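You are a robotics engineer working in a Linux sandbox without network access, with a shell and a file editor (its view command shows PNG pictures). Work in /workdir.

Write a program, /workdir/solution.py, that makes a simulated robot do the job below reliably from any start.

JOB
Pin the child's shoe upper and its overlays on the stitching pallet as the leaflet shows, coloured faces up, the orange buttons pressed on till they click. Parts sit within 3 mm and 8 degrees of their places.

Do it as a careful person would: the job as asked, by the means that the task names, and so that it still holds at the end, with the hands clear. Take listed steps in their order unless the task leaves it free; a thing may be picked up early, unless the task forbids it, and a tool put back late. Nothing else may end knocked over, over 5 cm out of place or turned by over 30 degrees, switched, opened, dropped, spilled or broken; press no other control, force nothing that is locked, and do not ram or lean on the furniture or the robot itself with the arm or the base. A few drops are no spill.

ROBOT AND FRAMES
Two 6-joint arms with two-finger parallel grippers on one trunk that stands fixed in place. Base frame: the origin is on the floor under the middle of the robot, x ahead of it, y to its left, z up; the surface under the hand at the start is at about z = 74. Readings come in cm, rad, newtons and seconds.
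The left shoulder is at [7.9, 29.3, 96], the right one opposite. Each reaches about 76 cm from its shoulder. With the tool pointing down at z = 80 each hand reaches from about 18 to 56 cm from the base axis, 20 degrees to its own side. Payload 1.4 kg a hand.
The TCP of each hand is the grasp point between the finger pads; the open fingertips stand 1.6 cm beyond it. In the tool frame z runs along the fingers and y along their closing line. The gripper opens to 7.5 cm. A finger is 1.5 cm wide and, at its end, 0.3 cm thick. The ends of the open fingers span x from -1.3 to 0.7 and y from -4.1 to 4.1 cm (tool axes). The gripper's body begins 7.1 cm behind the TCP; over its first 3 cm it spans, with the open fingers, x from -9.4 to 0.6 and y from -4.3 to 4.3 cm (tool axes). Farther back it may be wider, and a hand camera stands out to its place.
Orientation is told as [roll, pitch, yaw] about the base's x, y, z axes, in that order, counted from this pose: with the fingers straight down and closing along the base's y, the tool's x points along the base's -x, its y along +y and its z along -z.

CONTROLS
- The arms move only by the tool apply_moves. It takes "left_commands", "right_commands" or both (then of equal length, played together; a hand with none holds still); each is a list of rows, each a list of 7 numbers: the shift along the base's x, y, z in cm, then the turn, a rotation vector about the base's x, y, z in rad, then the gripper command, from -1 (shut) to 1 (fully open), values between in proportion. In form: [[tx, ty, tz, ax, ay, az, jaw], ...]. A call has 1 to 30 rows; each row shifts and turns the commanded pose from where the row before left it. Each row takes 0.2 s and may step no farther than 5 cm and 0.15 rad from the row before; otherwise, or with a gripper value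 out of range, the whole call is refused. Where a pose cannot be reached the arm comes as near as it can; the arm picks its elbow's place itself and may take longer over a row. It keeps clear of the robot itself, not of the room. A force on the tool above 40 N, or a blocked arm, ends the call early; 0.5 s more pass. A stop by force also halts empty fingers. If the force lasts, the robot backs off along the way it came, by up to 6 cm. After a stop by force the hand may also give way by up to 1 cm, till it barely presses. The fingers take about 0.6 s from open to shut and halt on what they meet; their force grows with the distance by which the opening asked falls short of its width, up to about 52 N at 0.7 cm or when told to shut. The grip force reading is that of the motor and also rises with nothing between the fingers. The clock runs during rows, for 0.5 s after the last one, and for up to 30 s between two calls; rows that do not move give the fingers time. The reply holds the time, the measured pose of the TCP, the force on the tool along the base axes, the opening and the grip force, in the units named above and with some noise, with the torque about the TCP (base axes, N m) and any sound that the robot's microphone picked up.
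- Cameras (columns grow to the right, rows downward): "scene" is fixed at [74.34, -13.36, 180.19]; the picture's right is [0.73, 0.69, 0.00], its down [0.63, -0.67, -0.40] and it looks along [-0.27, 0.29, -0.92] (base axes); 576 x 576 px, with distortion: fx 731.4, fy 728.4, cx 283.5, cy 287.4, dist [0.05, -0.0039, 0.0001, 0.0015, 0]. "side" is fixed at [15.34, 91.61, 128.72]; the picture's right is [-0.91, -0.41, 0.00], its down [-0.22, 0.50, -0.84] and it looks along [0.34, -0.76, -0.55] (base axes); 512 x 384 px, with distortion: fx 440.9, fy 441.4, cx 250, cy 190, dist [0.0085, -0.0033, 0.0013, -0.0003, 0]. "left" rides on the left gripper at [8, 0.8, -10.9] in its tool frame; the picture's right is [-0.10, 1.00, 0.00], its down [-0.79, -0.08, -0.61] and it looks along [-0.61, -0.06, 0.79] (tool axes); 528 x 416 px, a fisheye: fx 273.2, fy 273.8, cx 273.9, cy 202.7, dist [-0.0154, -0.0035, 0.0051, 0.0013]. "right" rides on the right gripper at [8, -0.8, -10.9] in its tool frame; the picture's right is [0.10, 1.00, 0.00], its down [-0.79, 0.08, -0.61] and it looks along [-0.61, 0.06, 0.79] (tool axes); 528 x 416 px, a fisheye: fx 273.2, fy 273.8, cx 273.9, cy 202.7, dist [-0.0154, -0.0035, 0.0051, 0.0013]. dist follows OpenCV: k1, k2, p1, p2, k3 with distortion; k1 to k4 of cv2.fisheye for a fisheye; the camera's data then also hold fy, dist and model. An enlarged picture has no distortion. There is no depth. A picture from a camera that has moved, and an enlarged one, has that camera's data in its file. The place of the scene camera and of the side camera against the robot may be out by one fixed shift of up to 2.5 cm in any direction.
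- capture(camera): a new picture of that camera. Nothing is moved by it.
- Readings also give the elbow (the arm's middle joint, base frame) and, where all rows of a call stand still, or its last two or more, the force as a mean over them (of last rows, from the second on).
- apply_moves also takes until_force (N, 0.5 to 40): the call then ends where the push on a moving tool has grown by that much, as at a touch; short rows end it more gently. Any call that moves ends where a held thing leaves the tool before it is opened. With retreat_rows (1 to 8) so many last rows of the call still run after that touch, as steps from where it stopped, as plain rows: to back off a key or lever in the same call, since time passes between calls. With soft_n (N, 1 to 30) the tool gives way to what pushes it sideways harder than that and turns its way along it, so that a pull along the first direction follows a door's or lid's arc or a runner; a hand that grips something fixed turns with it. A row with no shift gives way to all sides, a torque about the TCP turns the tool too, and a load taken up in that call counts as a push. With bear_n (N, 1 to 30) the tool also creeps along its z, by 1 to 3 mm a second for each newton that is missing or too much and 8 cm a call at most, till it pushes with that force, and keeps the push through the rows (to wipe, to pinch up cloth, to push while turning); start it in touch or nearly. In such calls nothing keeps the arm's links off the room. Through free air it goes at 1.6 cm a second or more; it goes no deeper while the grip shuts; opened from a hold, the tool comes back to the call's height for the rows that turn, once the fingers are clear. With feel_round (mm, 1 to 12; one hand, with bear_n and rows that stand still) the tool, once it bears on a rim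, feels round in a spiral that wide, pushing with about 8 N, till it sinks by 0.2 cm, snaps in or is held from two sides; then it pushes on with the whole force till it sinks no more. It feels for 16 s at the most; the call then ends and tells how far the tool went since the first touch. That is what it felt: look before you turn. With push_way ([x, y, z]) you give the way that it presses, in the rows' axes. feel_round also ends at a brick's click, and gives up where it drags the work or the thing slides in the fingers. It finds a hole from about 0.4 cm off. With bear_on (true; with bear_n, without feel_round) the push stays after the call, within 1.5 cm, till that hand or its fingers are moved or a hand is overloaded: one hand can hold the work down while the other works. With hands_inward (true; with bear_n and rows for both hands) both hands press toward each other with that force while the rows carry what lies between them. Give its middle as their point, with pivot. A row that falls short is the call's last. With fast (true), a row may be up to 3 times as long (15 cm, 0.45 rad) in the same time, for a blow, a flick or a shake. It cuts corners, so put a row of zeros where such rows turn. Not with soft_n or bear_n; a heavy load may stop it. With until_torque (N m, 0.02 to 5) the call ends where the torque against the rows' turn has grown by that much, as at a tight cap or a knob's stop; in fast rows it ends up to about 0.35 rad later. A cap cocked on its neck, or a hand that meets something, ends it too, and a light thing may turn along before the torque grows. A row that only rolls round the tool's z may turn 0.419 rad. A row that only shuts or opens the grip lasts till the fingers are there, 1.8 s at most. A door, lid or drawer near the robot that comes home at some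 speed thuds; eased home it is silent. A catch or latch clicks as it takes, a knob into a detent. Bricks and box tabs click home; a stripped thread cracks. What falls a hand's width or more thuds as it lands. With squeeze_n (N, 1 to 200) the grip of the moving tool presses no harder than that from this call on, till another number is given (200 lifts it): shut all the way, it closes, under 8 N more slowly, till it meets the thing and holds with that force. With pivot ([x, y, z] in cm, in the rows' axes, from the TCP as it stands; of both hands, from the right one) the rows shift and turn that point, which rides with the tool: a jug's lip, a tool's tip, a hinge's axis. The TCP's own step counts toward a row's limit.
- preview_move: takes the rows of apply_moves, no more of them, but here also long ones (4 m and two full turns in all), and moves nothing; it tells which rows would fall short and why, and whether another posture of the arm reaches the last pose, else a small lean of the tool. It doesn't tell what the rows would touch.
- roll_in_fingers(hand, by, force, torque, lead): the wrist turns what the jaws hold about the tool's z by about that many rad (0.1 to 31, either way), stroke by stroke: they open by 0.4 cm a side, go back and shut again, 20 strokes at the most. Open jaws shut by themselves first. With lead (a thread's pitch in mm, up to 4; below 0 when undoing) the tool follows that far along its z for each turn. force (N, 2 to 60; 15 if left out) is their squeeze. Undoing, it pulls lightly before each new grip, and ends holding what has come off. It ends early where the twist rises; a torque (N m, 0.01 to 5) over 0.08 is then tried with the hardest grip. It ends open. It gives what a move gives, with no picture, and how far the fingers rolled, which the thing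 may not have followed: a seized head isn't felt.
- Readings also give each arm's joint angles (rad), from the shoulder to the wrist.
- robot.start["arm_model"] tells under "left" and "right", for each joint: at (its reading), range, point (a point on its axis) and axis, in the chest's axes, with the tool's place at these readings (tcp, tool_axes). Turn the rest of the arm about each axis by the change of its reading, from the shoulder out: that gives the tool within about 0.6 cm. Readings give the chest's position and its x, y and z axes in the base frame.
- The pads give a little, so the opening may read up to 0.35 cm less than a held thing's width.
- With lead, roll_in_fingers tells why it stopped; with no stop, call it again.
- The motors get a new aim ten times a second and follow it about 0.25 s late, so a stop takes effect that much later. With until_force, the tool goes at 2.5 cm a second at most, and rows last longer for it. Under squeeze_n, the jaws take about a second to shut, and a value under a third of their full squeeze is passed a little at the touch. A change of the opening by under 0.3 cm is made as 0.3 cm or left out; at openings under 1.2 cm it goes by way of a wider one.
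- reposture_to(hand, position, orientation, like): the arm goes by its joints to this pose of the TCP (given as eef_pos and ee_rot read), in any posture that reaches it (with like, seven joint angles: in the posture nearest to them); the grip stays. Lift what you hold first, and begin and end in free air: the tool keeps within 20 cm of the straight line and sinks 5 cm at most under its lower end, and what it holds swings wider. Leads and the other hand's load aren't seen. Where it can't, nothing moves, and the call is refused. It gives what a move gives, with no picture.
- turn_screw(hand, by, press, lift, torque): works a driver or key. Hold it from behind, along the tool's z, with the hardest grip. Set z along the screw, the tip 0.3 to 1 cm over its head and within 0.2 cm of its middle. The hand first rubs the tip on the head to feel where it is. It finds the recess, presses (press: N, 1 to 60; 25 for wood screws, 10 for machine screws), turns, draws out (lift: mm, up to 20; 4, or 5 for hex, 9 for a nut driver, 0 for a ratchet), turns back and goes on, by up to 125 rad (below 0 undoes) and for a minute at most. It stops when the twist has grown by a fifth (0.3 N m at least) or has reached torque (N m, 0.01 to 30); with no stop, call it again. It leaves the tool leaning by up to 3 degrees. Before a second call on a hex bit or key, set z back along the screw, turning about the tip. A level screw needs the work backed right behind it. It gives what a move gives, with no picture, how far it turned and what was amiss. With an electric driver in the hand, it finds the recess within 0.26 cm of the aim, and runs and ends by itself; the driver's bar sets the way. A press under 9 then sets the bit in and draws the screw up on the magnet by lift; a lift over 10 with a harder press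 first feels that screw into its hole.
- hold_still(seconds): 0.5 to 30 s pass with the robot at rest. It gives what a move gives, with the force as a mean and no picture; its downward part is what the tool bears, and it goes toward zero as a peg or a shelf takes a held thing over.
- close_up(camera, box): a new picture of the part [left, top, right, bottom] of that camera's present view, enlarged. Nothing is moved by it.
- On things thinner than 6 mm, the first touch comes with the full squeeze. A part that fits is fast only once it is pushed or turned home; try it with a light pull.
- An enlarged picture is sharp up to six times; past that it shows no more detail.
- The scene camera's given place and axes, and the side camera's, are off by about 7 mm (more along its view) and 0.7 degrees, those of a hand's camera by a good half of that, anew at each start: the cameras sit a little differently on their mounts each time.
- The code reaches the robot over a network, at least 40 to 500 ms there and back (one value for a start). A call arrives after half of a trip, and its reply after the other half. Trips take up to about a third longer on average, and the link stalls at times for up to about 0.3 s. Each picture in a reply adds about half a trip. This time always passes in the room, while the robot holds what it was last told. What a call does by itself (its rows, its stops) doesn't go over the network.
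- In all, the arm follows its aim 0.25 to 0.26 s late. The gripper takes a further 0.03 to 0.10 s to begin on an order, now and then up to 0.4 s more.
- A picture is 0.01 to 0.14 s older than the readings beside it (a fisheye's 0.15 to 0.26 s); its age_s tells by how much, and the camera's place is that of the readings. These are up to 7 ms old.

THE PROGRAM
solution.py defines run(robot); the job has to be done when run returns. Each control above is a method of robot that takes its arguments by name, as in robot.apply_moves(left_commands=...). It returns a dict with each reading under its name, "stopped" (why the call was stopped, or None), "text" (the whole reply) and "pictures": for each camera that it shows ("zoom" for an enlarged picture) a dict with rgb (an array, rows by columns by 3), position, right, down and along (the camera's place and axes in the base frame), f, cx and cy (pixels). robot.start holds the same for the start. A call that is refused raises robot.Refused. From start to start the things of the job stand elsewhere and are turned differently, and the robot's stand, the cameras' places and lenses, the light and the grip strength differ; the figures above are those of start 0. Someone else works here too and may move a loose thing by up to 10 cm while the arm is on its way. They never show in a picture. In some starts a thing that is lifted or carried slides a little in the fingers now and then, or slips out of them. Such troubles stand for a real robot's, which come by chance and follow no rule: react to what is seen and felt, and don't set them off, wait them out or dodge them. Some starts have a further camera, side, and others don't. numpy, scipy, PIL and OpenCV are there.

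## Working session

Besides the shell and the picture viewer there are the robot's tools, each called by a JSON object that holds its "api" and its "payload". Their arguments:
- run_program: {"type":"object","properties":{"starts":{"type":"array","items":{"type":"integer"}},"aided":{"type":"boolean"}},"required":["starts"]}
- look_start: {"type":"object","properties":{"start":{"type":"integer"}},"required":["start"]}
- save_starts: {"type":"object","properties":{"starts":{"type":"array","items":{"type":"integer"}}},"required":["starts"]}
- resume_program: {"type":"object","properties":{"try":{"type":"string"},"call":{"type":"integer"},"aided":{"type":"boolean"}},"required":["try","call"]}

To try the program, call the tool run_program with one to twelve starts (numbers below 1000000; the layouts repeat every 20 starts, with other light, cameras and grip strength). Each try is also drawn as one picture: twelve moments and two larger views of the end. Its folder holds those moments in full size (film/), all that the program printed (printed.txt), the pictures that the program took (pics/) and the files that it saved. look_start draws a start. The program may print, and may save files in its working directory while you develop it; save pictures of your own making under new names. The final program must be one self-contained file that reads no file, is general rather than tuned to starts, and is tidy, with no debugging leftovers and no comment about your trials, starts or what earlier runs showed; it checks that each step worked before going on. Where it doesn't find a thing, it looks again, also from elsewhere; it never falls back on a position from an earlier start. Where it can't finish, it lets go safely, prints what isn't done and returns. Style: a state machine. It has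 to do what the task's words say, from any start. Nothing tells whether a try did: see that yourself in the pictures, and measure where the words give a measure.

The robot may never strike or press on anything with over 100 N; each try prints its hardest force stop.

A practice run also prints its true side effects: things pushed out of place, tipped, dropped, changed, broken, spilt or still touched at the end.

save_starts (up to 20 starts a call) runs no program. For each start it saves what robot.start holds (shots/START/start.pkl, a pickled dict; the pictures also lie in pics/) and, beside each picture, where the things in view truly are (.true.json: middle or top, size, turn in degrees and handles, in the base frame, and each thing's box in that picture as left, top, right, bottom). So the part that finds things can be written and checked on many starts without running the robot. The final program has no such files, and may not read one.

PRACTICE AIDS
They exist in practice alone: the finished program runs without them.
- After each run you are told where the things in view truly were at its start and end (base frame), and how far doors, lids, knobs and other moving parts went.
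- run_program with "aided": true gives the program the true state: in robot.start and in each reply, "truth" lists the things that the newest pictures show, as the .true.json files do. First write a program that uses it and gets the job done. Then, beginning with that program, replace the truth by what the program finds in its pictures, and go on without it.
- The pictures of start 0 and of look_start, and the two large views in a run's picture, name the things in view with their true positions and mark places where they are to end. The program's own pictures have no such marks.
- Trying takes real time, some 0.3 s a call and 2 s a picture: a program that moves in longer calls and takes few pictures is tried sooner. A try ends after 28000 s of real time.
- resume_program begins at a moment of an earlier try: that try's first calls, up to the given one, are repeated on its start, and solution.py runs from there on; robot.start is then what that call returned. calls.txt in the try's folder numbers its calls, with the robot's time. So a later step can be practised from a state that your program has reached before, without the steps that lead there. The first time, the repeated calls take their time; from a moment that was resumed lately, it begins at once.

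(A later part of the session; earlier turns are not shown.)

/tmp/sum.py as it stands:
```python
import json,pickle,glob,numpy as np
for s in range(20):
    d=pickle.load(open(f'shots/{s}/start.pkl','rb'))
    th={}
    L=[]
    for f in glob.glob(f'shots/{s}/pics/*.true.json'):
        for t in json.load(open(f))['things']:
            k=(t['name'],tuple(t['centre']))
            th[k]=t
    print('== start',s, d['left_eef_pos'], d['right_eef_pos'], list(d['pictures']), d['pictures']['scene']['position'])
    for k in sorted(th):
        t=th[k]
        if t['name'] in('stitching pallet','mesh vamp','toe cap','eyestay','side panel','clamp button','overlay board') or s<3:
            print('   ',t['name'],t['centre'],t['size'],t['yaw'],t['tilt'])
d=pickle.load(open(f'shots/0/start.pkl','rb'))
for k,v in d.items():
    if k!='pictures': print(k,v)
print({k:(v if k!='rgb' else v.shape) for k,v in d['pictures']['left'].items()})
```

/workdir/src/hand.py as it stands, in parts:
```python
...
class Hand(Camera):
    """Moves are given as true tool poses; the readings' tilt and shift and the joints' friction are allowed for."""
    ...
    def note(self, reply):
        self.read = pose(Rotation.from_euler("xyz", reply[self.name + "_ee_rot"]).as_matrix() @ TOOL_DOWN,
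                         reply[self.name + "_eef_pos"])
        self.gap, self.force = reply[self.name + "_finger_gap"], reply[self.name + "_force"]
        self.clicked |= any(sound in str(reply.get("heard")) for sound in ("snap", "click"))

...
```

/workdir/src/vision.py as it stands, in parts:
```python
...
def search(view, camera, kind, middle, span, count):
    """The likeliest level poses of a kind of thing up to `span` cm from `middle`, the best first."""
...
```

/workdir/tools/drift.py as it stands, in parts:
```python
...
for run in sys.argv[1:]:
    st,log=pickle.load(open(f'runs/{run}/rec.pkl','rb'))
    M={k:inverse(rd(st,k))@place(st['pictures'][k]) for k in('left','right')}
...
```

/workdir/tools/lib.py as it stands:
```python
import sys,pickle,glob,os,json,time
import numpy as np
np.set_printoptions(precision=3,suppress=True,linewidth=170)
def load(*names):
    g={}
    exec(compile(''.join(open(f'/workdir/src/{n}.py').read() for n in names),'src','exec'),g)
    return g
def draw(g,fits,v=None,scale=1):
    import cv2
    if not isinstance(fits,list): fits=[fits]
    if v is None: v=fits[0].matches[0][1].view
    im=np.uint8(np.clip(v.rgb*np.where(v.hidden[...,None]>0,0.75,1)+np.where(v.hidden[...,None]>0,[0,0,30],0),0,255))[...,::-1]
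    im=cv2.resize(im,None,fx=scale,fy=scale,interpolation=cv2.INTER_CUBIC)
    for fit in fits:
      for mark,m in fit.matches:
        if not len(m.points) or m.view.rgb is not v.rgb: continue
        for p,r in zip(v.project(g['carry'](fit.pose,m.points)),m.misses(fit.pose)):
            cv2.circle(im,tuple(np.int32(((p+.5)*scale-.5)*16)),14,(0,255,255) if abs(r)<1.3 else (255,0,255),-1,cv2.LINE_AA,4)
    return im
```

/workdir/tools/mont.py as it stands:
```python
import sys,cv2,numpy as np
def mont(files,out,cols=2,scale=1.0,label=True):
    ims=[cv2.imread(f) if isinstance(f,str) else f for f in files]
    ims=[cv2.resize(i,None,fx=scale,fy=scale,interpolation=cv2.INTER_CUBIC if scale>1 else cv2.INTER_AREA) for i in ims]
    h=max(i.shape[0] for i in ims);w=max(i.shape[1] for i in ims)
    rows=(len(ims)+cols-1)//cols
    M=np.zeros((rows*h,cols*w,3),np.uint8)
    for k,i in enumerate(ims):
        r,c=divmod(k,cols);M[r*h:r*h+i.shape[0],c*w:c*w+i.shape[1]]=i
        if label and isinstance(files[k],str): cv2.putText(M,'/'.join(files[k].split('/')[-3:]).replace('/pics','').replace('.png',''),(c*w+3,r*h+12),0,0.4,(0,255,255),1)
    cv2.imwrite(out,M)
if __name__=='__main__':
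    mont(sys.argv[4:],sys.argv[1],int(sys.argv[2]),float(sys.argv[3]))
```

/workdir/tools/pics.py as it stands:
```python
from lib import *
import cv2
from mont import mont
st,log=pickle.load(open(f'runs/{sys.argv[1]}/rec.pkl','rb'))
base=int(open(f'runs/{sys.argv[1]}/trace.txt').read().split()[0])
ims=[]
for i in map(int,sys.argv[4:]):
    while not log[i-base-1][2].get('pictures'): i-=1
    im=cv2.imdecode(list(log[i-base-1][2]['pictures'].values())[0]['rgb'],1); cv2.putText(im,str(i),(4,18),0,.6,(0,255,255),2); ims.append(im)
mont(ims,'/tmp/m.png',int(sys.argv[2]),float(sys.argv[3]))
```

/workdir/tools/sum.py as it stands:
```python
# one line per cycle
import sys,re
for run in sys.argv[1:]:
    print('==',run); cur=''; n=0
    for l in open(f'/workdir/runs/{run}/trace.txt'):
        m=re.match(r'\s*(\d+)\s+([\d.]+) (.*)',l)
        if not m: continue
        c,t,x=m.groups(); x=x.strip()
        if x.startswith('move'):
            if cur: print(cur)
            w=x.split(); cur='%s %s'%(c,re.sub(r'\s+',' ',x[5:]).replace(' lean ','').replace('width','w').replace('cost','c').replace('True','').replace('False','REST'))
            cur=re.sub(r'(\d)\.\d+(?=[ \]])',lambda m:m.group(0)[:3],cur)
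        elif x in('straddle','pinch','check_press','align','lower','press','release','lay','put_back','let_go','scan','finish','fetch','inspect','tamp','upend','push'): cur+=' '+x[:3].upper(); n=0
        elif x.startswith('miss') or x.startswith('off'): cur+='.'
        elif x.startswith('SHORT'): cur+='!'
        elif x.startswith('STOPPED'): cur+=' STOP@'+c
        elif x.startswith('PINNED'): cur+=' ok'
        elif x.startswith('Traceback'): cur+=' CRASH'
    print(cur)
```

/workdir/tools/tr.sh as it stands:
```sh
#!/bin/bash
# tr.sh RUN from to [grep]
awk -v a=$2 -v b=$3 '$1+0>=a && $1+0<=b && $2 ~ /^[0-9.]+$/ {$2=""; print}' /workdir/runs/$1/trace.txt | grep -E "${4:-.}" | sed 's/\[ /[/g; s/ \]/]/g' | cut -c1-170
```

{"api": "run_program", "payload": {"starts": [100,101,102,103,111,112,115,116], "aided": true}}

```text
start 100: the program ran to its end; ended at 696 s after 510 calls; force stops 0; side effects: none; picture: runs/011_start100/film.png
truly, at the start (base frame, cm): stitching pallet middle [46.1, 23.2, 75.2], turned -90.0 degrees; mesh vamp middle [49.4, 48.4, 75.9], turned -96.0 degrees; toe cap middle [58.6, -0.8, 75.7], turned -91.0 degrees; eyestay middle [45.3, -0.6, 75.7], turned -1.0 degrees; side panel middle [51.1, 3.7, 75.7], turned 89.0 degrees; eyestay middle [40.3, -0.5, 75.7], turned -1.0 degrees; side panel middle [50.9, -5.1, 75.7], turned -91.0 degrees; clamp button middle [36.3, 49.6, 74.6], turned 86.0 degrees; clamp button middle [33.6, 0.9, 74.6], turned -170.0 degrees; clamp button middle [32.4, 6.6, 74.6], turned -66.0 degrees; thumb screw middle [38.0, -41.8, 77.3], turned -90.0 degrees; last thimble middle [38.0, -36.2, 77.3], turned -90.0 degrees; parts block middle [38.0, -39.0, 76.1], turned -90.0 degrees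; last forepart middle [45.5, -59.2, 76.2], turned -86.0 degrees; last stand middle [52.5, -39.0, 75.7], turned -180.0 degrees; last heel middle [40.5, -19.0, 77.0], turned -98.0 degrees
truly, at the end (base frame, cm): stitching pallet middle [46.1, 23.2, 75.2], turned -90.0 degrees; mesh vamp middle [46.7, 23.3, 75.2], turned -90.0 degrees; toe cap middle [40.4, 23.2, 75.5], turned -90.0 degrees; eyestay middle [49.4, 26.1, 75.5], turned 86.0 degrees; side panel middle [52.2, 3.4, 75.6], turned 85.0 degrees; eyestay middle [49.5, 20.5, 75.5], turned 94.0 degrees; side panel middle [51.0, 16.7, 75.5], turned -99.0 degrees; clamp button middle [36.3, 49.6, 74.6], turned 86.0 degrees; clamp button middle [33.6, 0.9, 74.6], turned -170.0 degrees; clamp button middle [32.4, 6.6, 74.6], turned -66.0 degrees; thumb screw middle [38.0, -41.8, 77.3], turned -90.0 degrees; parts block middle [38.0, -39.0, 76.1], turned -90.0 degrees; last forepart middle [45.5, -59.2, 76.2], turned -86.0 degrees; last thimble middle [38.0, -36.2, 77.3], turned -90.0 degrees; vamp rest middle [48.9, 48.4, 74.8], turned -96.0 degrees
Not done: the side panel is not pinned.
Not done: the button is not pinned.
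Not done: the button is not pinned.
Not done: the button is not pinned.

start 101: the program ran to its end; ended at 897 s after 729 calls; force stops 0; side effects: none; picture: runs/011_start101/film.png
truly, at the start (base frame, cm): stitching pallet middle [53.6, 6.2, 75.2], turned -88.0 degrees; mesh vamp middle [49.8, 34.5, 75.9], turned -80.0 degrees; toe cap middle [60.5, -16.9, 75.7], turned -92.0 degrees; eyestay middle [47.3, -16.4, 75.7], turned -2.0 degrees; side panel middle [53.2, -12.2, 75.7], turned 88.0 degrees; eyestay middle [42.3, -16.2, 75.7], turned -2.0 degrees; side panel middle [52.9, -21.0, 75.7], turned -92.0 degrees; clamp button middle [38.1, 1.6, 74.6], turned 103.0 degrees; clamp button middle [37.8, -4.7, 74.6], turned -99.0 degrees; clamp button middle [35.9, 27.5, 74.6], turned 147.0 degrees; last heel middle [45.5, -34.0, 77.0], turned -98.0 degrees; overlay board middle [51.8, -16.5, 74.8], turned -92.0 degrees; instep block middle [59.3, -34.1, 75.3], turned -84.0 degrees; vamp rest middle [49.3, 34.4, 74.8], turned -80.0 degrees; last thimble middle [43.0, -51.2, 77.3], turned -90.0 degrees; parts block middle [43.0, -54.0, 76.1], turned -90.0 degrees
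truly, at the end (base frame, cm): stitching pallet middle [53.6, 6.2, 75.2], turned -88.0 degrees; mesh vamp middle [54.1, 6.3, 75.2], turned -88.0 degrees; toe cap middle [47.8, 6.0, 75.5], turned -88.0 degrees; eyestay middle [57.1, 3.5, 75.5], turned -84.0 degrees; side panel middle [58.3, 13.0, 75.5], turned 100.0 degrees; eyestay middle [56.8, 9.2, 75.5], turned 88.0 degrees; side panel middle [58.6, -0.2, 75.5], turned -96.0 degrees; clamp button middle [58.5, -1.3, 76.3], turned 25.0 degrees; clamp button middle [58.0, 14.0, 76.3], turned -85.0 degrees; clamp button middle [46.4, 6.0, 76.3], turned 160.0 degrees; thumb screw middle [43.0, -56.8, 77.3], turned -90.0 degrees; short stud middle [42.5, 58.6, 75.8], turned -90.0 degrees; last thimble middle [43.0, -51.2, 77.3], turned -90.0 degrees; cleat middle [42.5, 53.4, 75.7], turned -90.0 degrees; parts block middle [43.0, -54.0, 76.1], turned -90.0 degrees; cleat middle [47.5, 58.6, 75.7], turned -90.0 degrees

start 102: the program ran to its end; ended at 1436 s after 844 calls; force stops 0; side effects: none; picture: runs/011_start102/film.png
truly, at the start (base frame, cm): stitching pallet middle [46.5, 16.4, 75.2], turned -84.0 degrees; mesh vamp middle [51.5, 44.7, 75.9], turned -87.0 degrees; toe cap middle [61.8, -8.1, 75.7], turned -88.0 degrees; eyestay middle [48.5, -8.5, 75.7], turned 2.0 degrees; side panel middle [54.1, -3.9, 75.7], turned 92.0 degrees; eyestay middle [43.5, -8.6, 75.7], turned 2.0 degrees; side panel middle [54.4, -12.7, 75.7], turned -88.0 degrees; clamp button middle [44.4, 32.1, 74.6], turned 106.0 degrees; clamp button middle [33.3, 34.7, 74.6], turned -54.0 degrees; clamp button middle [34.9, -0.9, 74.6], turned 133.0 degrees; thumb screw middle [38.0, -46.8, 77.3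], turned -90.0 degrees; last thimble middle [38.0, -41.2, 77.3], turned -90.0 degrees; parts block middle [38.0, -44.0, 76.1], turned -90.0 degrees; last heel middle [40.5, -24.0, 77.0], turned -98.0 degrees; last stand middle [52.5, -44.0, 75.7], turned -180.0 degrees; last forepart middle [45.5, -64.3, 76.2], turned -86.0 degrees
truly, at the end (base frame, cm): stitching pallet middle [46.5, 16.4, 75.2], turned -84.0 degrees; mesh vamp middle [47.0, 16.5, 75.2], turned -84.0 degrees; toe cap middle [40.8, 15.9, 75.5], turned -84.0 degrees; eyestay middle [49.6, 19.6, 75.5], turned 91.0 degrees; side panel middle [62.3, -2.3, 75.7], turned 52.0 degrees; eyestay middle [53.3, -6.5, 75.4], turned 170.0 degrees; side panel middle [63.1, -9.5, 75.7], turned -93.0 degrees; clamp button middle [44.4, 32.1, 74.6], turned 106.0 degrees; clamp button middle [33.3, 34.7, 74.6], turned -54.0 degrees; clamp button middle [34.9, -0.9, 74.6], turned 133.0 degrees; thumb screw middle [38.0, -46.8, 77.3], turned -90.0 degrees; parts block middle [38.0, -44.0, 76.1], turned -90.0 degrees; last thimble middle [38.0, -41.2, 77.3], turned -90.0 degrees; cleat middle [37.5, 63.4, 75.7], turned -90.0 degrees; short stud middle [37.5, 68.6, 75.8], turned -90.0 degrees; short stud middle [42.5, 63.4, 75.8], turned -90.0 degrees
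straddle was stopped: the pose is out of reach
survey was stopped: the pose is out of reach
Not done: the eyestay is not pinned.
Not done: the side panel is not pinned.
Not done: the side panel is not pinned.
Not done: the button is not pinned.
Not done: the button is not pinned.
Not done: the button is not pinned.

start 103: the program ran to its end; ended at 754 s after 487 calls; force stops 6, the hardest at 42 N; side effects: none; picture: runs/011_start103/film.png
truly, at the start (base frame, cm): stitching pallet middle [52.4, 15.6, 75.2], turned -88.0 degrees; mesh vamp middle [56.6, 44.1, 75.9], turned -105.0 degrees; toe cap middle [60.4, -7.7, 75.7], turned -89.0 degrees; eyestay middle [47.1, -7.9, 75.7], turned 1.0 degrees; side panel middle [52.8, -3.4, 75.7], turned 91.0 degrees; eyestay middle [42.1, -7.9, 75.7], turned 1.0 degrees; side panel middle [52.9, -12.2, 75.7], turned -89.0 degrees; clamp button middle [41.4, 41.8, 74.6], turned 87.0 degrees; clamp button middle [58.1, 31.2, 74.6], turned -86.0 degrees; clamp button middle [34.6, 7.2, 74.6], turned -7.0 degrees; last heel middle [45.5, -24.0, 77.0], turned -98.0 degrees; overlay board middle [51.6, -7.8, 74.8], turned -89.0 degrees; last thimble middle [43.0, -41.2, 77.3], turned -90.0 degrees; instep block middle [59.3, -24.1, 75.3], turned -84.0 degrees; parts block middle [43.0, -44.0, 76.1], turned -90.0 degrees; vamp rest middle [56.1, 44.2, 74.8], turned -105.0 degrees
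truly, at the end (base frame, cm): stitching pallet middle [52.6, 15.6, 75.2], turned -88.0 degrees; mesh vamp middle [53.2, 15.6, 75.2], turned -88.0 degrees; toe cap middle [39.6, 16.4, 74.1], turned -83.0 degrees; eyestay middle [47.1, -7.9, 75.7], turned 1.0 degrees; side panel middle [52.8, -3.4, 75.7], turned 91.0 degrees; eyestay middle [42.1, -7.9, 75.7], turned 1.0 degrees; side panel middle [52.9, -12.2, 75.7], turned -89.0 degrees; clamp button middle [41.4, 41.8, 74.6], turned 87.0 degrees; clamp button middle [58.1, 31.2, 74.6], turned -86.0 degrees; clamp button middle [34.6, 7.2, 74.6], turned -7.0 degrees; thumb screw middle [43.0, -46.8, 77.3], turned -90.0 degrees; parts block middle [43.0, -44.0, 76.1], turned -90.0 degrees; last thimble middle [43.0, -41.2, 77.3], turned -90.0 degrees; cleat middle [42.5, 63.4, 75.7], turned -90.0 degrees; short stud middle [42.5, 68.6, 75.8], turned -90.0 degrees; last forepart middle [50.5, -64.3, 76.2], turned -86.0 degrees
straddle was stopped: stopped in row 7 (left hand): the force on the tool passed its limit at 40 N (the readings are from after the stop); the commanded pose is now the measured one
straddle was stopped: stopped in row 7 (left hand): the force on the tool passed its limit at 41 N (the readings are from after the stop); the commanded pose is now the measured one
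straddle was stopped: stopped in row 7 (left hand): the force on the tool passed its limit at 41 N (the readings are from after the stop); the commanded pose is now the measured one
straddle was stopped: stopped in row 7 (left hand): the force on the tool passed its limit at 40 N (the readings are from after the stop); the commanded pose is now the measured one
straddle was stopped: stopped in row 4 (left hand): the force on the tool passed its limit at 41 N (the readings are from after the stop); the commanded pose is now the measured one
straddle was stopped: stopped in row 4 (left hand): the force on the tool passed its limit at 42 N (the readings are from after the stop); the commanded pose is now the measured one
Not done: the toe cap is not pinned.
Not done: the eyestay is not pinned.
Not done: the eyestay is not pinned.
Not done: the side panel is not pinned.
Not done: the side panel is not pinned.
Not done: the button is not pinned.
Not done: the button is not pinned.
Not done: the button is not pinned.

start 111: the program ran to its end; ended at 973 s after 685 calls; force stops 0; side effects: none; picture: runs/011_start111/film.png
truly, at the start (base frame, cm): stitching pallet middle [58.6, 22.7, 75.2], turned 179.0 degrees; mesh vamp middle [54.5, 47.9, 75.9], turned -88.0 degrees; toe cap middle [57.3, -2.3, 75.7], turned -90.0 degrees; eyestay middle [44.1, -2.4, 75.7], turned 0.0 degrees; side panel middle [49.8, 2.1, 75.7], turned 90.0 degrees; eyestay middle [39.1, -2.4, 75.7], turned 0.0 degrees; side panel middle [49.8, -6.7, 75.7], turned -90.0 degrees; clamp button middle [39.3, 38.7, 74.6], turned 0.0 degrees; clamp button middle [40.6, 22.4, 74.6], turned 178.0 degrees; clamp button middle [38.0, 11.0, 74.6], turned -11.0 degrees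; thumb screw middle [43.0, -41.8, 77.3], turned -90.0 degrees; last thimble middle [43.0, -36.2, 77.3], turned -90.0 degrees; parts block middle [43.0, -39.0, 76.1], turned -90.0 degrees; last heel middle [45.5, -19.0, 77.0], turned -98.0 degrees; last forepart middle [50.5, -59.2, 76.2], turned -86.0 degrees; last stand middle [57.5, -39.0, 75.7], turned -180.0 degrees
truly, at the end (base frame, cm): stitching pallet middle [58.6, 22.7, 75.2], turned 179.0 degrees; mesh vamp middle [58.5, 22.2, 75.2], turned 179.0 degrees; toe cap middle [58.8, 28.5, 75.5], turned 179.0 degrees; eyestay middle [55.8, 19.5, 75.5], turned 2.0 degrees; side panel middle [49.8, 2.1, 75.7], turned 90.0 degrees; eyestay middle [40.1, -2.6, 75.3], turned 0.0 degrees; side panel middle [49.8, -6.7, 75.7], turned -90.0 degrees; clamp button middle [39.3, 38.7, 74.6], turned 0.0 degrees; clamp button middle [40.6, 22.4, 74.6], turned 178.0 degrees; clamp button middle [38.0, 11.0, 74.6], turned -11.0 degrees; thumb screw middle [43.0, -41.8, 77.3], turned -90.0 degrees; parts block middle [43.0, -39.0, 76.1], turned -90.0 degrees; last thimble middle [43.0, -36.2, 77.3], turned -90.0 degrees; cleat middle [42.5, 68.4, 75.7], turned -90.0 degrees; short stud middle [42.5, 73.6, 75.8], turned -90.0 degrees
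Not done: the eyestay is not pinned.
Not done: the side panel is not pinned.
Not done: the side panel is not pinned.
Not done: the button is not pinned.
Not done: the button is not pinned.
Not done: the button is not pinned.

start 112: the program ran to its end; ended at 1311 s after 964 calls; force stops 1, the hardest at 40 N; side effects: none; picture: runs/011_start112/film.png
truly, at the start (base frame, cm): stitching pallet middle [54.0, 12.4, 75.2], turned 95.0 degrees; mesh vamp middle [52.1, 40.6, 75.9], turned -97.0 degrees; toe cap middle [58.6, -13.9, 75.7], turned -89.0 degrees; eyestay middle [45.4, -14.2, 75.7], turned 1.0 degrees; side panel middle [51.0, -9.7, 75.7], turned 91.0 degrees; eyestay middle [40.4, -14.3, 75.7], turned 1.0 degrees; side panel middle [51.2, -18.5, 75.7], turned -89.0 degrees; clamp button middle [31.4, 13.5, 74.6], turned -23.0 degrees; clamp button middle [32.5, 21.0, 74.6], turned -78.0 degrees; clamp button middle [37.4, 18.2, 74.6], turned 88.0 degrees; thumb screw middle [38.0, -51.8, 77.3], turned -90.0 degrees; cleat middle [37.5, 58.4, 75.7], turned -90.0 degrees; last thimble middle [38.0, -46.2, 77.3], turned -90.0 degrees; parts block middle [38.0, -49.0, 76.1], turned -90.0 degrees; short stud middle [42.5, 58.4, 75.8], turned -90.0 degrees; short stud middle [37.5, 63.6, 75.8], turned -90.0 degrees
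truly, at the end (base frame, cm): stitching pallet middle [54.1, 12.4, 75.2], turned 95.0 degrees; mesh vamp middle [53.7, 12.4, 75.2], turned 96.0 degrees; toe cap middle [59.8, 13.0, 75.5], turned 95.0 degrees; eyestay middle [51.1, 9.4, 75.5], turned 91.0 degrees; side panel middle [48.7, 18.6, 75.5], turned 87.0 degrees; eyestay middle [50.6, 15.0, 75.5], turned 99.0 degrees; side panel middle [49.9, 5.5, 75.5], turned -76.0 degrees; clamp button middle [48.7, 19.6, 76.3], turned -87.0 degrees; clamp button middle [61.2, 13.1, 76.3], turned -142.0 degrees; clamp button middle [50.2, 4.4, 76.3], turned 23.0 degrees; thumb screw middle [38.0, -51.8, 77.3], turned -90.0 degrees; cleat middle [37.5, 58.4, 75.7], turned -90.0 degrees; last thimble middle [38.0, -46.2, 77.3], turned -90.0 degrees; parts block middle [38.0, -49.0, 76.1], turned -90.0 degrees; short stud middle [37.5, 63.6, 75.8], turned -90.0 degrees; short stud middle [42.5, 58.4, 75.8], turned -90.0 degrees
pinch was stopped: stopped in row 1 (left hand): the force on the tool passed its limit at 40 N (the readings are from after the stop); the commanded pose is now the measured one
pinch was stopped: stopped in row 5 (left hand): the held thing left the tool; the commanded pose is now the measured one
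pinch was stopped: stopped in row 5 (left hand): the held thing left the tool; the commanded pose is now the measured one
pinch was stopped: stopped in row 4 (left hand): the held thing left the tool; the commanded pose is now the measured one
pinch was stopped: stopped in row 5 (left hand): the held thing left the tool; the commanded pose is now the measured one
pinch was stopped: stopped in row 5 (left hand): the held thing left the tool; the commanded pose is now the measured one
pinch was stopped: stopped in row 4 (left hand): the held thing left the tool; the commanded pose is now the measured one

start 115: the program ran to its end; ended at 1241 s after 997 calls; force stops 0; side effects: none; picture: runs/011_start115/film.png
truly, at the start (base frame, cm): stitching pallet middle [52.4, 11.7, 75.2], turned -94.0 degrees; mesh vamp middle [53.8, 38.3, 75.9], turned -85.0 degrees; toe cap middle [60.5, -12.3, 75.7], turned -89.0 degrees; eyestay middle [47.3, -12.7, 75.7], turned 1.0 degrees; side panel middle [52.9, -8.1, 75.7], turned 91.0 degrees; eyestay middle [42.3, -12.8, 75.7], turned 1.0 degrees; side panel middle [53.1, -16.9, 75.7], turned -89.0 degrees; clamp button middle [32.2, -8.4, 74.6], turned 8.0 degrees; clamp button middle [36.9, 29.9, 74.6], turned -171.0 degrees; clamp button middle [32.8, -1.1, 74.6], turned -90.0 degrees; thumb screw middle [38.0, -51.8, 77.3], turned -90.0 degrees; last thimble middle [38.0, -46.2, 77.3], turned -90.0 degrees; parts block middle [38.0, -49.0, 76.1], turned -90.0 degrees; last heel middle [40.5, -29.0, 77.0], turned -98.0 degrees; vamp rest middle [53.3, 38.3, 74.8], turned -85.0 degrees; last stand middle [52.5, -49.0, 75.7], turned -180.0 degrees
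truly, at the end (base frame, cm): stitching pallet middle [52.4, 11.7, 75.2], turned -94.0 degrees; mesh vamp middle [53.0, 11.7, 75.2], turned -94.0 degrees; toe cap middle [46.7, 12.3, 75.5], turned -94.0 degrees; eyestay middle [56.0, 14.3, 75.5], turned 82.0 degrees; side panel middle [56.8, 4.9, 75.5], turned -102.0 degrees; eyestay middle [55.6, 8.8, 75.5], turned 90.0 degrees; side panel middle [57.8, 17.9, 75.5], turned 94.0 degrees; clamp button middle [57.6, 19.0, 76.3], turned 21.0 degrees; clamp button middle [56.5, 3.8, 76.3], turned 174.0 degrees; clamp button middle [45.3, 12.3, 76.3], turned -46.0 degrees; thumb screw middle [38.0, -51.8, 77.3], turned -90.0 degrees; cleat middle [37.5, 58.4, 75.7], turned -90.0 degrees; short stud middle [37.5, 63.6, 75.8], turned -90.0 degrees; last thimble middle [38.0, -46.2, 77.3], turned -90.0 degrees; parts block middle [38.0, -49.0, 76.1], turned -90.0 degrees; short stud middle [42.5, 58.4, 75.8], turned -90.0 degrees

start 116: the program ran to its end; ended at 2010 s after 1507 calls; force stops 0; side effects: none; picture: runs/011_start116/film.png
truly, at the start (base frame, cm): stitching pallet middle [53.4, 11.3, 75.2], turned -92.0 degrees; mesh vamp middle [46.3, 39.2, 75.9], turned -74.0 degrees; toe cap middle [59.8, -12.1, 75.7], turned -85.0 degrees; eyestay middle [46.6, -13.3, 75.7], turned 5.0 degrees; side panel middle [51.9, -8.4, 75.7], turned 95.0 degrees; eyestay middle [41.6, -13.8, 75.7], turned 5.0 degrees; side panel middle [52.7, -17.2, 75.7], turned -85.0 degrees; clamp button middle [37.3, 19.1, 74.6], turned 85.0 degrees; clamp button middle [36.9, 9.6, 74.6], turned 173.0 degrees; clamp button middle [38.5, 23.5, 74.6], turned 11.0 degrees; thumb screw middle [43.0, -51.8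, 77.3], turned -90.0 degrees; last thimble middle [43.0, -46.2, 77.3], turned -90.0 degrees; parts block middle [43.0, -49.0, 76.1], turned -90.0 degrees; last forepart middle [50.5, -69.3, 76.2], turned -86.0 degrees; last stand middle [57.5, -49.0, 75.7], turned -180.0 degrees; last heel middle [45.5, -29.0, 77.0], turned -98.0 degrees
truly, at the end (base frame, cm): stitching pallet middle [53.4, 11.3, 75.2], turned -92.0 degrees; mesh vamp middle [54.0, 11.2, 75.2], turned -92.0 degrees; toe cap middle [47.6, 11.4, 75.5], turned -93.0 degrees; eyestay middle [56.8, 14.0, 75.5], turned 84.0 degrees; side panel middle [58.0, 4.6, 75.5], turned -101.0 degrees; eyestay middle [56.6, 8.4, 75.5], turned 92.0 degrees; side panel middle [58.5, 17.7, 75.5], turned 95.0 degrees; clamp button middle [46.3, 11.5, 76.3], turned 69.0 degrees; clamp button middle [58.4, 18.7, 76.3], turned 123.0 degrees; clamp button middle [57.8, 3.4, 76.3], turned 24.0 degrees; thumb screw middle [43.0, -51.8, 77.3], turned -90.0 degrees; cleat middle [42.5, 58.4, 75.7], turned -90.0 degrees; short stud middle [42.5, 63.6, 75.8], turned -90.0 degrees; last thimble middle [43.0, -46.2, 77.3], turned -90.0 degrees; parts block middle [43.0, -49.0, 76.1], turned -90.0 degrees; short stud middle [47.5, 58.4, 75.8], turned -90.0 degrees
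```

```bash
cd /workdir
sed -i "s/cur+=' '+x\[:3\].upper()/cur+=' '+x[:2].upper()+('' if x in('straddle','pinch','align','lower','release') else x[2].upper())/" tools/sum.py; python3 tools/sum.py 011_start{100,101,102,103,111} | sed 's/ST\. PI AL/AL/; s/side panel/panel/' | cut -c1-200
```

```text
== 011_start100
20 vamp left10 w 6.8 c 1.4 [47.4 50.8] -> [45.0 25.2]  AL... LO.. RE ok
65 toe cap left36 w 3.2 c 10.3 [55.3 1.5] -> [37.8 25.3]  ST.. PI AL... LO.. RE ok
128 eyestay left10 w 1.8 c 1.5 [38.4 1.8] -> [48.3 22.4]  AL... LO.. RE ok
173 eyestay left10 w 1.8 c 1.8 [43.5 1.7] -> [48.3 28.0]  AL... LO.. RE ok
223 panel left20 w 4.2 c 2.0 [49.3 6.0] -> [49.8 31.8]  ST. PI PUT LAY LET
259 panel left28 w 4.2 c 3.0 [50.4 5.7] -> [49.8 31.8] 
268 panel left28 w 4.2 c 3.6 [49.0 -2.8] -> [49.8 18.6]  AL... LO.. RE ok
316 panel left20 w 4.2 c 2.3 [50.4 5.7] -> [49.8 31.8]  SCA
383 panel left28 w 4.2 c 3.0 [50.4 5.7] -> [49.8 31.8]  SCA
448 panel left20 w 4.2 c 4.3 [50.4 5.7] -> [49.8 31.8]  SCA FIN
== 011_start101
19 vamp left20 w 6.7 c 2.2 [45.7 32.6] -> [49.9 4.3 ]  ST.. PI AL... LO.. RE ok
66 toe cap right36 w 3.2 c 8.7 [ 55.5 -18.7] -> [42.8 4.0]  AL... LO.. AL.. LO.. AL.. LO.. RE ok
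147 eyestay left36 w 1.8 c 6.8 [ 38.8 -18.3] -> [53.2 7.2]  AL... LO.. RE ok
200 eyestay right36 w 1.8 c 8.9 [ 43.8 -18.4] -> [53.4 1.6 ]  AL... LO.. AL.. LO.. AL... LO.. RE ok
295 panel right36 w 4.2 c 9.7 [ 49.1 -22.8] -> [55.0 -2.1]  AL.... LO.. AL... LO.. RE ok
375 panel right20 w 4.2 c 10.6 [ 49.6 -14.1] -> [33.5 4.7] REST ST. PI LAY LET
415 panel left20 w 4.2 c 3.2 [33.8 4.5] -> [54.6 11.0]  AL... LO.. AL.. LO.. AL... LO.. AL... LO.. AL... LO.. RE ok
541 button left0 w 2.0 c 1.6 [32.3 25.5] -> [42.8 4.0]  AL... LO.. PRE RE ok
602 button left20 w 2.0 c 2.9 [34.2 -6.6] -> [54.4 12.0]  AL.... LO.. PRE RE ok
670 button left36 w 2.0 c 7.0 [34.5 -0.3] -> [54.9 -3.2]  ST.. PI AL.. LO.. PRE RE ok FIN
== 011_start102
20 vamp left10 w 6.8 c 1.5 [49.8 45.3] -> [45.3 17.2]  AL....... LO.. RE ok
186 toe cap right41 w 1.9 c 20.9 [59.6 -7.5] -> [ 32.2 -11.5 ] REST ST.. PI LAY LET
236 toe cap left20 w 3.1 c 2.1 [ 33.8 -11.7] -> [38.2 16.4]  AL... LO.. RE ok
290 eyestay left20 w 1.8 c 3.0 [42.6 -8.1] -> [48.3 20.3]  AL LET
325 eyestay left20 w 1.8 c 2.6 [45.5 -3.3] -> [48.3 20.3]  ST.! STOP@336 LET! STOP@342 LET!
356 eyestay left28 w 1.8 c 3.3 [45.9 -3.2] -> [48.3 20.3]  ST LET
378 eyestay left28 w 1.8 c 5.4 [47.4 -3.4] -> [48.3 20.3]  ST... PI LET
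416 eyestay left36 w 1.8 c 6.4 [49.7 -3.5] -> [48.9 14.8 ]  ST.. PI LET
450 eyestay left28 w 1.8 c 8.0 [51.2 -4.1 ] -> [48.3 20.3]  ST.. PI LET
480 eyestay left41 w 1.8 c 16.8 [61.1 -4.6] -> [30. -6.] REST ST... PI LAY LET
542 eyestay left10 w 1.8 c 1.5 [31.0 -5.6] -> [48.3 20.3]  AL..... LO.. RE ok SCA SCA SCA FIN
== 011_start103
27 vamp left20 w 6.8 c 3.0 [58.2 42.7] -> [54.2 13.9]  AL... LO.. RE ok
74 toe cap right41 w 1.9 c 27.3 [60.6 -9.3] -> [36.7 15.5 ] REST ST.. PI LAY LET
113 toe cap left10 w 3.1 c 9.7 [40.4 14.7] -> [46.7 13.2]  ST. PI LET SCA
151 toe cap left0 w 3.1 c 9.8 [40.0 13.5] -> [46.8 13.2]  ST. PI LET SCA
188 toe cap left20 w 3.1 c 10.1 [40.0 13.4] -> [46.8 13.2]  ST.! STOP@201 LET
211 toe cap left0 w 3.2 c 10.3 [40.0 14.6] -> [47.1 13.7]  ST. PI LET
238 toe cap left10 w 3.2 c 10.3 [40.0 14.6] -> [47.1 13.7]  ST. PI LET
263 toe cap left10 w 3.2 c 10.4 [40.0 14.6] -> [47.1 13.7]  ST.. PI LET SCA
305 toe cap left20 w 3.2 c 10.6 [40.0 13.5 ] -> [46.8 13.2]  ST.! STOP@318 LET
329 toe cap left0 w 3.2 c 10.6 [40.0 14.6] -> [47.1 13.7]  ST. PI LET
354 toe cap left20 w 3.2 c 11.0 [40.0 14.6] -> [47.1 13.7]  ST.! STOP@367 LET
378 toe cap left0 w 3.2 c 11.0 [40.0 14.6] -> [47.1 13.7]  ST.! STOP@391 LET
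402 toe cap left28 w 3.1 c 11.2 [40.0 14.6] -> [47.1 13.7]  ST..! STOP@419 LET SCA
441 toe cap left28 w 3.2 c 11.7 [40.1 13.4] -> [46.8 13.2]  ST.! STOP@455 LET
464 toe cap left10 w 3.1 c 11.7 [40.1 14.6] -> [47.1 13.7]  ST. PI LET FIN
== 011_start111
80 vamp left20 w 6.8 c 3.0 [57.1 46.3] -> [61.5 21.3]  AL... LO.. RE ok
126 toe cap left41 w 3.1 c 18.4 [58.5 -3.9] -> [39.3 23.8] REST ST. PI LAY LET
160 toe cap left20 w 3.1 c 2.6 [39.1 24.6] -> [61.8 28.5]  AL..... LO.. RE ok
229 eyestay left20 w 1.8 c 3.3 [46.8 -3.8] -> [58.6 18.1 ]  AL... LO.. RE ok
282 eyestay left10 w 1.8 c 10.7 [41.7 -3.8] -> [64.2 17.9 ]  AL.... PUT LAY LET SCA SCA
435 eyestay left0 w 1.8 c 15.2 [56.7 16.4] -> [64.2 17.9 ]  SCA
469 eyestay left10 w 1.8 c 15.5 [56.7 16.4] -> [64.2 17.9 ]  SCA
505 eyestay left20 w 1.8 c 15.2 [56.7 16.4] -> [64.2 17.9 ]  SCA
540 eyestay left20 w 1.8 c 15.6 [56.7 16.4] -> [64.2 17.9 ]  SCA
574 eyestay left10 w 1.8 c 15.9 [56.8 16.5] -> [64.2 17.9]  SCA
610 eyestay left0 w 1.8 c 16.2 [56.7 16.5] -> [64.2 17.9]  SCA
644 eyestay left28 w 1.8 c 17.0 [56.7 16.4] -> [64.2 17.9 ]  SCA
679 eyestay left0 w 1.8 c 17.2 [56.7 16.5] -> [64.2 17.9 ]  FIN
```

```bash
cd /workdir && tools/tr.sh 011_start100 223 268 | grep -vE "scene pallet"; tools/tr.sh 011_start100 316 345 | head -20; python3 tools/pics.py 011_start100 4 0.75 228 232 240 247 265 266 321 322
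```

```text
223  spot side panel [49.33 6.04 73.78] -1 0.96 0.98
223  plan
223  move side panel left lean 20 width 4.2 cost 2.0 [49.33 6.04] -> [49.89 31.82] True
223  reach
227  spot side panel [49.73 5.2 75.94] -3 0.96 0.84
227  straddle
231  part [49.75 5.23 75.95] tilt [0.7 0.8] moved [0.03 0.03 0.01] [(200, 220), (14, 24)] doubt 0.006
231  off [-0.01 0.01 1.17] 0.005
233  at grip [0.03 0.06 -0.04] [-0.1, -0.6, 1.2]
233  pinch
234  gap 4.12 width 4.2
236  check_grip
238  part [49.34 5.57 78.49] tilt [2. -1.] moved [0.05 0.05 0.46] [(122, 122), (13, 24)] doubt 0.028
238  overhang 0.80
238  put_back
241  lay
245  part [49.71 5.19 79.] tilt [0.4 1.1] moved [0.03 -0. -0.02] [(121, 122), (11, 24)] doubt 0.030
245  pallet [45.65 25.06 74.88] [(32, 38), (6, 6), (55, 56)] doubt 0.051
247  set_down
250  laid [0.02 0.07 0.84] [0.4, 0.3, 0.8]
250  let_go
253  survey
258  spot side panel [49.08 -2.81 73.46] 179 0.96 0.98
259  spot side panel [50.46 5.75 74.3] -4 0.91 0.69
259  plan
259  move side panel left lean 28 width 4.2 cost 3.0 [50.46 5.75] -> [49.89 31.82] True
259  reach
263  spot side panel [52.56 5.07 74.35] 93 0.54 0.47
263  survey
268  spot side panel [49.08 -2.82 73.44] 179 0.96 0.98
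268  plan
268  move side panel left lean 28 width 4.2 cost 3.6 [49.08 -2.82] -> [49.83 18.69] True
268  reach
316  spot side panel [50.46 5.75 74.32] -4 0.91 0.70
316  plan
316  move side panel left lean 20 width 4.2 cost 2.3 [50.46 5.75] -> [49.89 31.82] True
316  reach
320  spot side panel [52.68 5.05 73.95] 94 0.55 0.49
320  survey
324  scene pallet [45.01 25.28 76.14] 0.72
324  scan
328  spot side panel [37.95 50.77 75.85] -98 0.38 0.30
329  spot side panel [45.25 31.75 77.01] 175 0.31 0.27
334  spot side panel [43.12 65.66 75.91] -3 0.47 0.35
335  spot side panel [46.78 66.46 74.77] -4 0.46 0.35
336  spot side panel [37.98 66.39 75.11] -2 0.46 0.35
340  spot side panel [48.74 24.22 73.38] -176 0.45 0.35
341  spot side panel [45.87 24.65 75.14] -6 0.40 0.34
```

View /tmp/m.png

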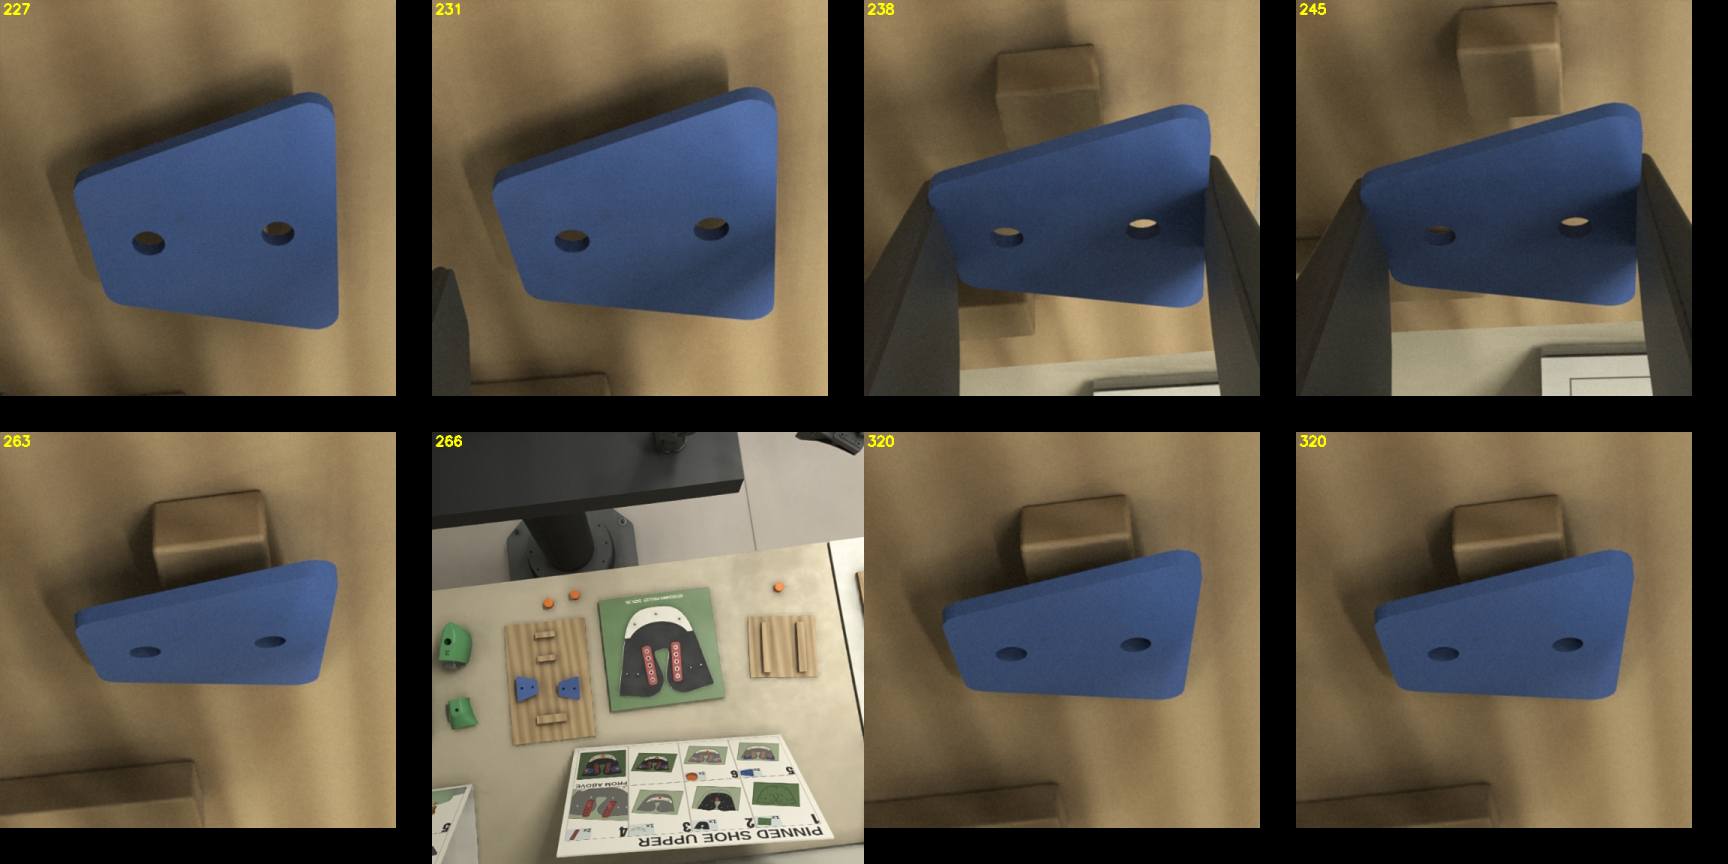

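```bash
cd /workdir && cat > tools/grip.py <<'E'
from lib import *
import re
for run in sys.argv[1:]:
    st,log=pickle.load(open(f'runs/{run}/rec.pkl','rb'))
    L=[l.rstrip() for l in open(f'runs/{run}/trace.txt')]; base=int(L[0].split()[0])
    for j,l in enumerate(L):
        if ' move ' in l: w=l.split(' move ')[1].split(); mv=' '.join(w[:w.index('cost')]).replace('side ','').replace('toe ','').replace('width','w').replace(' lean ','')
        if ' at grip ' in l: n=int(l.split()[0]); ag=re.findall(r'\[([^\]]*)\]',l)
        if ' overhang ' in l and ' part ' in L[j-1]:
            s='left' if 'left' in mv else 'right'
            a,b=log[n-base-1][2],log[n-base][2]
            print(run[-3:],n,'%-24s'%mv,'at %5.2f'%float(ag[0].split()[2]),'close d',(np.array(b[s+'_eef_pos'])-a[s+'_eef_pos']).round(2),'F',a[s+'_force'][2],b[s+'_force'][2],'moved',re.search(r'moved \[([^\]]*)\]',L[j-1]).group(1).split()[2],'over',l.split()[-1],'gap',b[s+'_finger_gap'])
E
python3 tools/grip.py 011_start{100,101,102,111,115} | sed 's/  */ /g' | cut -c1-130
```

```text
100 32 vamp left10 w 6.82 at -0.03 close d [-0.08 0.05 -0.08] F 0.3 1.8 moved 0.06 over 0.30 gap 6.85
100 87 cap left36 w 3.2 at -0.10 close d [-0.02 0.03 -0.06] F -0.1 0.8 moved 0.09 over 0.46 gap 3.19
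100 140 eyestay left10 w 1.8 at 0.08 close d [-0.04 -0.09 -0.04] F 0.6 1.6 moved 0.04 over 0.24 gap 1.72
100 187 eyestay left10 w 1.8 at -0.02 close d [ 0.04 0.02 -0.28] F 0.8 0.6 moved 0.26 over 0.58 gap 1.73
100 233 panel left20 w 4.2 at -0.04 close d [-0.05 0.06 -0.2 ] F 1.2 0.4 moved 0.46 over 0.80 gap 4.12
100 281 panel left28 w 4.2 at 0.06 close d [0.19 0.03 0. ] F 0.4 0.6 moved 0.09 over 0.32 gap 4.11
101 34 vamp left20 w 6.76 at -0.11 close d [ 0.09 -0.03 0.03] F 0.2 0.6 moved 0.04 over 0.37 gap 6.62
101 77 cap right36 w 3.2 at 0.09 close d [ 0.08 0.1 -0.11] F 0.7 -0.6 moved 0.15 over 0.36 gap 3.15
101 162 eyestay left36 w 1.8 at -0.12 close d [ 0.04 -0.09 0.04] F 0.3 0.9 moved 0.06 over 0.44 gap 1.72
101 212 eyestay right36 w 1.8 at 0.03 close d [-0.05 -0.01 -0.17] F 0.7 0.2 moved 0.25 over 0.49 gap 1.72
101 306 panel right36 w 4.2 at 0.08 close d [-0.02 0.05 -0.08] F 1.3 0.6 moved 0.12 over 0.32 gap 4.11
101 388 panel right20 w 4.2 at 0.01 close d [-0.05 0.1 -0.2 ] F 0.9 0.6 moved 0.3 over 0.61 gap 4.11
101 426 panel left20 w 4.2 at 0.05 close d [ 0.04 -0.03 0. ] F 1.9 1.9 moved 0.05 over 0.27 gap 4.09
101 552 button left0 w 2.0 at 0.07 close d [ 0.09 0.01 -0.05] F 0.9 1.3 moved 0.13 over -0.34 gap 1.91
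101 612 button left20 w 2.0 at 0.01 close d [ 0.06 0.14 -0.26] F 1.6 0.4 moved 0.27 over -0.13 gap 1.91
101 685 button left36 w 2.0 at -0.05 close d [ 0.05 0.03 -0.04] F 0.8 0.1 moved 0.13 over -0.22 gap 1.91
102 32 vamp left10 w 6.82 at 0.07 close d [-0.06 0.07 -0.08] F 0.9 1.5 moved 0.06 over 0.21 gap 6.71
102 204 cap right41 w 1.9 at -0.04 close d [ 0.1 0.21 -0.22] F 0.4 0.3 moved 0.37 over 0.31 gap 1.64
102 252 cap left20 w 3.17 at 0.21 close d [ 0.11 -0.35 -0.02] F 3.2 3.6 moved 0.11 over 0.17 gap 3.08
102 305 eyestay left20 w 1.8 at -0.03 close d [ 0.02 0.02 -0.23] F 0.4 0.4 moved -0.6 over 0.29 gap 1.4
102 508 eyestay left41 w 1.8 at 0.14 close d [ 0.34 -0.05 0.08] F 4.5 0.7 moved 0.03 over 0.18 gap 1.72
102 557 eyestay left10 w 1.8 at -0.01 close d [-0.04 -0.08 -0.01] F 7.9 7.7 moved -0.12 over 0.15 gap 1.72
111 90 vamp left20 w 6.82 at -0.02 close d [ 0.07 0.12 -0.13] F 0.4 0.3 moved 0.21 over 0.45 gap 6.71
111 139 cap left41 w 3.15 at 0.08 close d [ 0.15 -0.02 0.02] F 0.5 0.5 moved 0.1 over 0.26 gap 3.0
111 174 cap left20 w 3.17 at 0.34 close d [ 0.89 -0.05 -0.01] F 11.1 6.4 moved 0.07 over 0.01 gap 3.08
111 246 eyestay left20 w 1.8 at -0.16 close d [0.07 0.04 0.03] F 0.2 -0.9 moved 0.05 over 0.50 gap 1.72
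111 298 eyestay left10 w 1.8 at 0.10 close d [ 0.03 -0.02 -0.24] F 1.2 1.4 moved 0.27 over 0.54 gap 1.72
115 33 vamp left20 w 6.76 at -0.08 close d [0.1 0.02 0.05] F 0.7 1.5 moved -0.02 over 0.26 gap 6.65
115 90 vamp left28 w 6.76 at -0.17 close d [-0.01 0.06 0. ] F 0.3 1.0 moved -0. over 0.37 gap 6.67
115 150 vamp left20 w 6.82 at -0.05 close d [ 0.05 0.03 -0.03] F 0.0 0.6 moved 0.04 over 0.28 gap 6.7
115 202 vamp left28 w 6.82 at -0.14 close d [-0.02 0.1 0. ] F 0.4 1.6 moved -0.03 over 0.33 gap 6.7
115 254 vamp left20 w 6.76 at -0.17 close d [0.11 0.07 0.04] F 1.2 2.4 moved -0.06 over 0.31 gap 6.65
115 313 cap right36 w 3.2 at -0.06 close d [-0.04 0.03 -0.19] F 0.0 -0.5 moved 0.23 over 0.57 gap 3.15
115 419 eyestay left28 w 1.8 at -0.05 close d [ 0.08 0.01 -0.26] F -0.2 0.7 moved 0.3 over 0.66 gap 1.73
115 457 eyestay left36 w 1.8 at 0.01 close d [ 0.03 -0.04 -0.18] F 0.8 1.5 moved 0.21 over 0.47 gap 1.7
115 510 eyestay left36 w 1.8 at -0.11 close d [ 0.06 -0.05 -0.01] F 0.5 2.5 moved 0.03 over 0.44 gap 1.7
115 559 panel right20 w 4.2 at -0.06 close d [ 0.02 0.07 -0.14] F 0.3 0.3 moved 0.2 over 0.55 gap 4.1
115 598 panel left20 w 4.2 at 0.20 close d [ 0.16 -0.05 0.01] F 7.6 7.2 moved -0. over 0.05 gap 4.1
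115 646 panel right20 w 4.2 at 0.01 close d [0.09 0.17 0.01] F 1.8 0.1 moved 0.09 over 0.40 gap 4.1
115 683 panel left28 w 4.2 at 0.20 close d [ 0.06 -0.03 0. ] F 6.2 8.2 moved 0.02 over 0.09 gap 4.1
115 736 button left10 w 2.0 at -0.09 close d [ 0.07 0. -0.18] F 0.3 1.3 moved 0.16 over -0.14 gap 1.9
115 815 button left20 w 2.0 at -0.15 close d [0.01 0. 0. ] F 0.9 0.8 moved 0.02 over -0.22 gap 1.9
115 941 button left36 w 2.0 at -0.16 close d [ 0.18 -0.05 0.02] F 1.0 1.3 moved -0.01 over -0.25 gap 1.9
```

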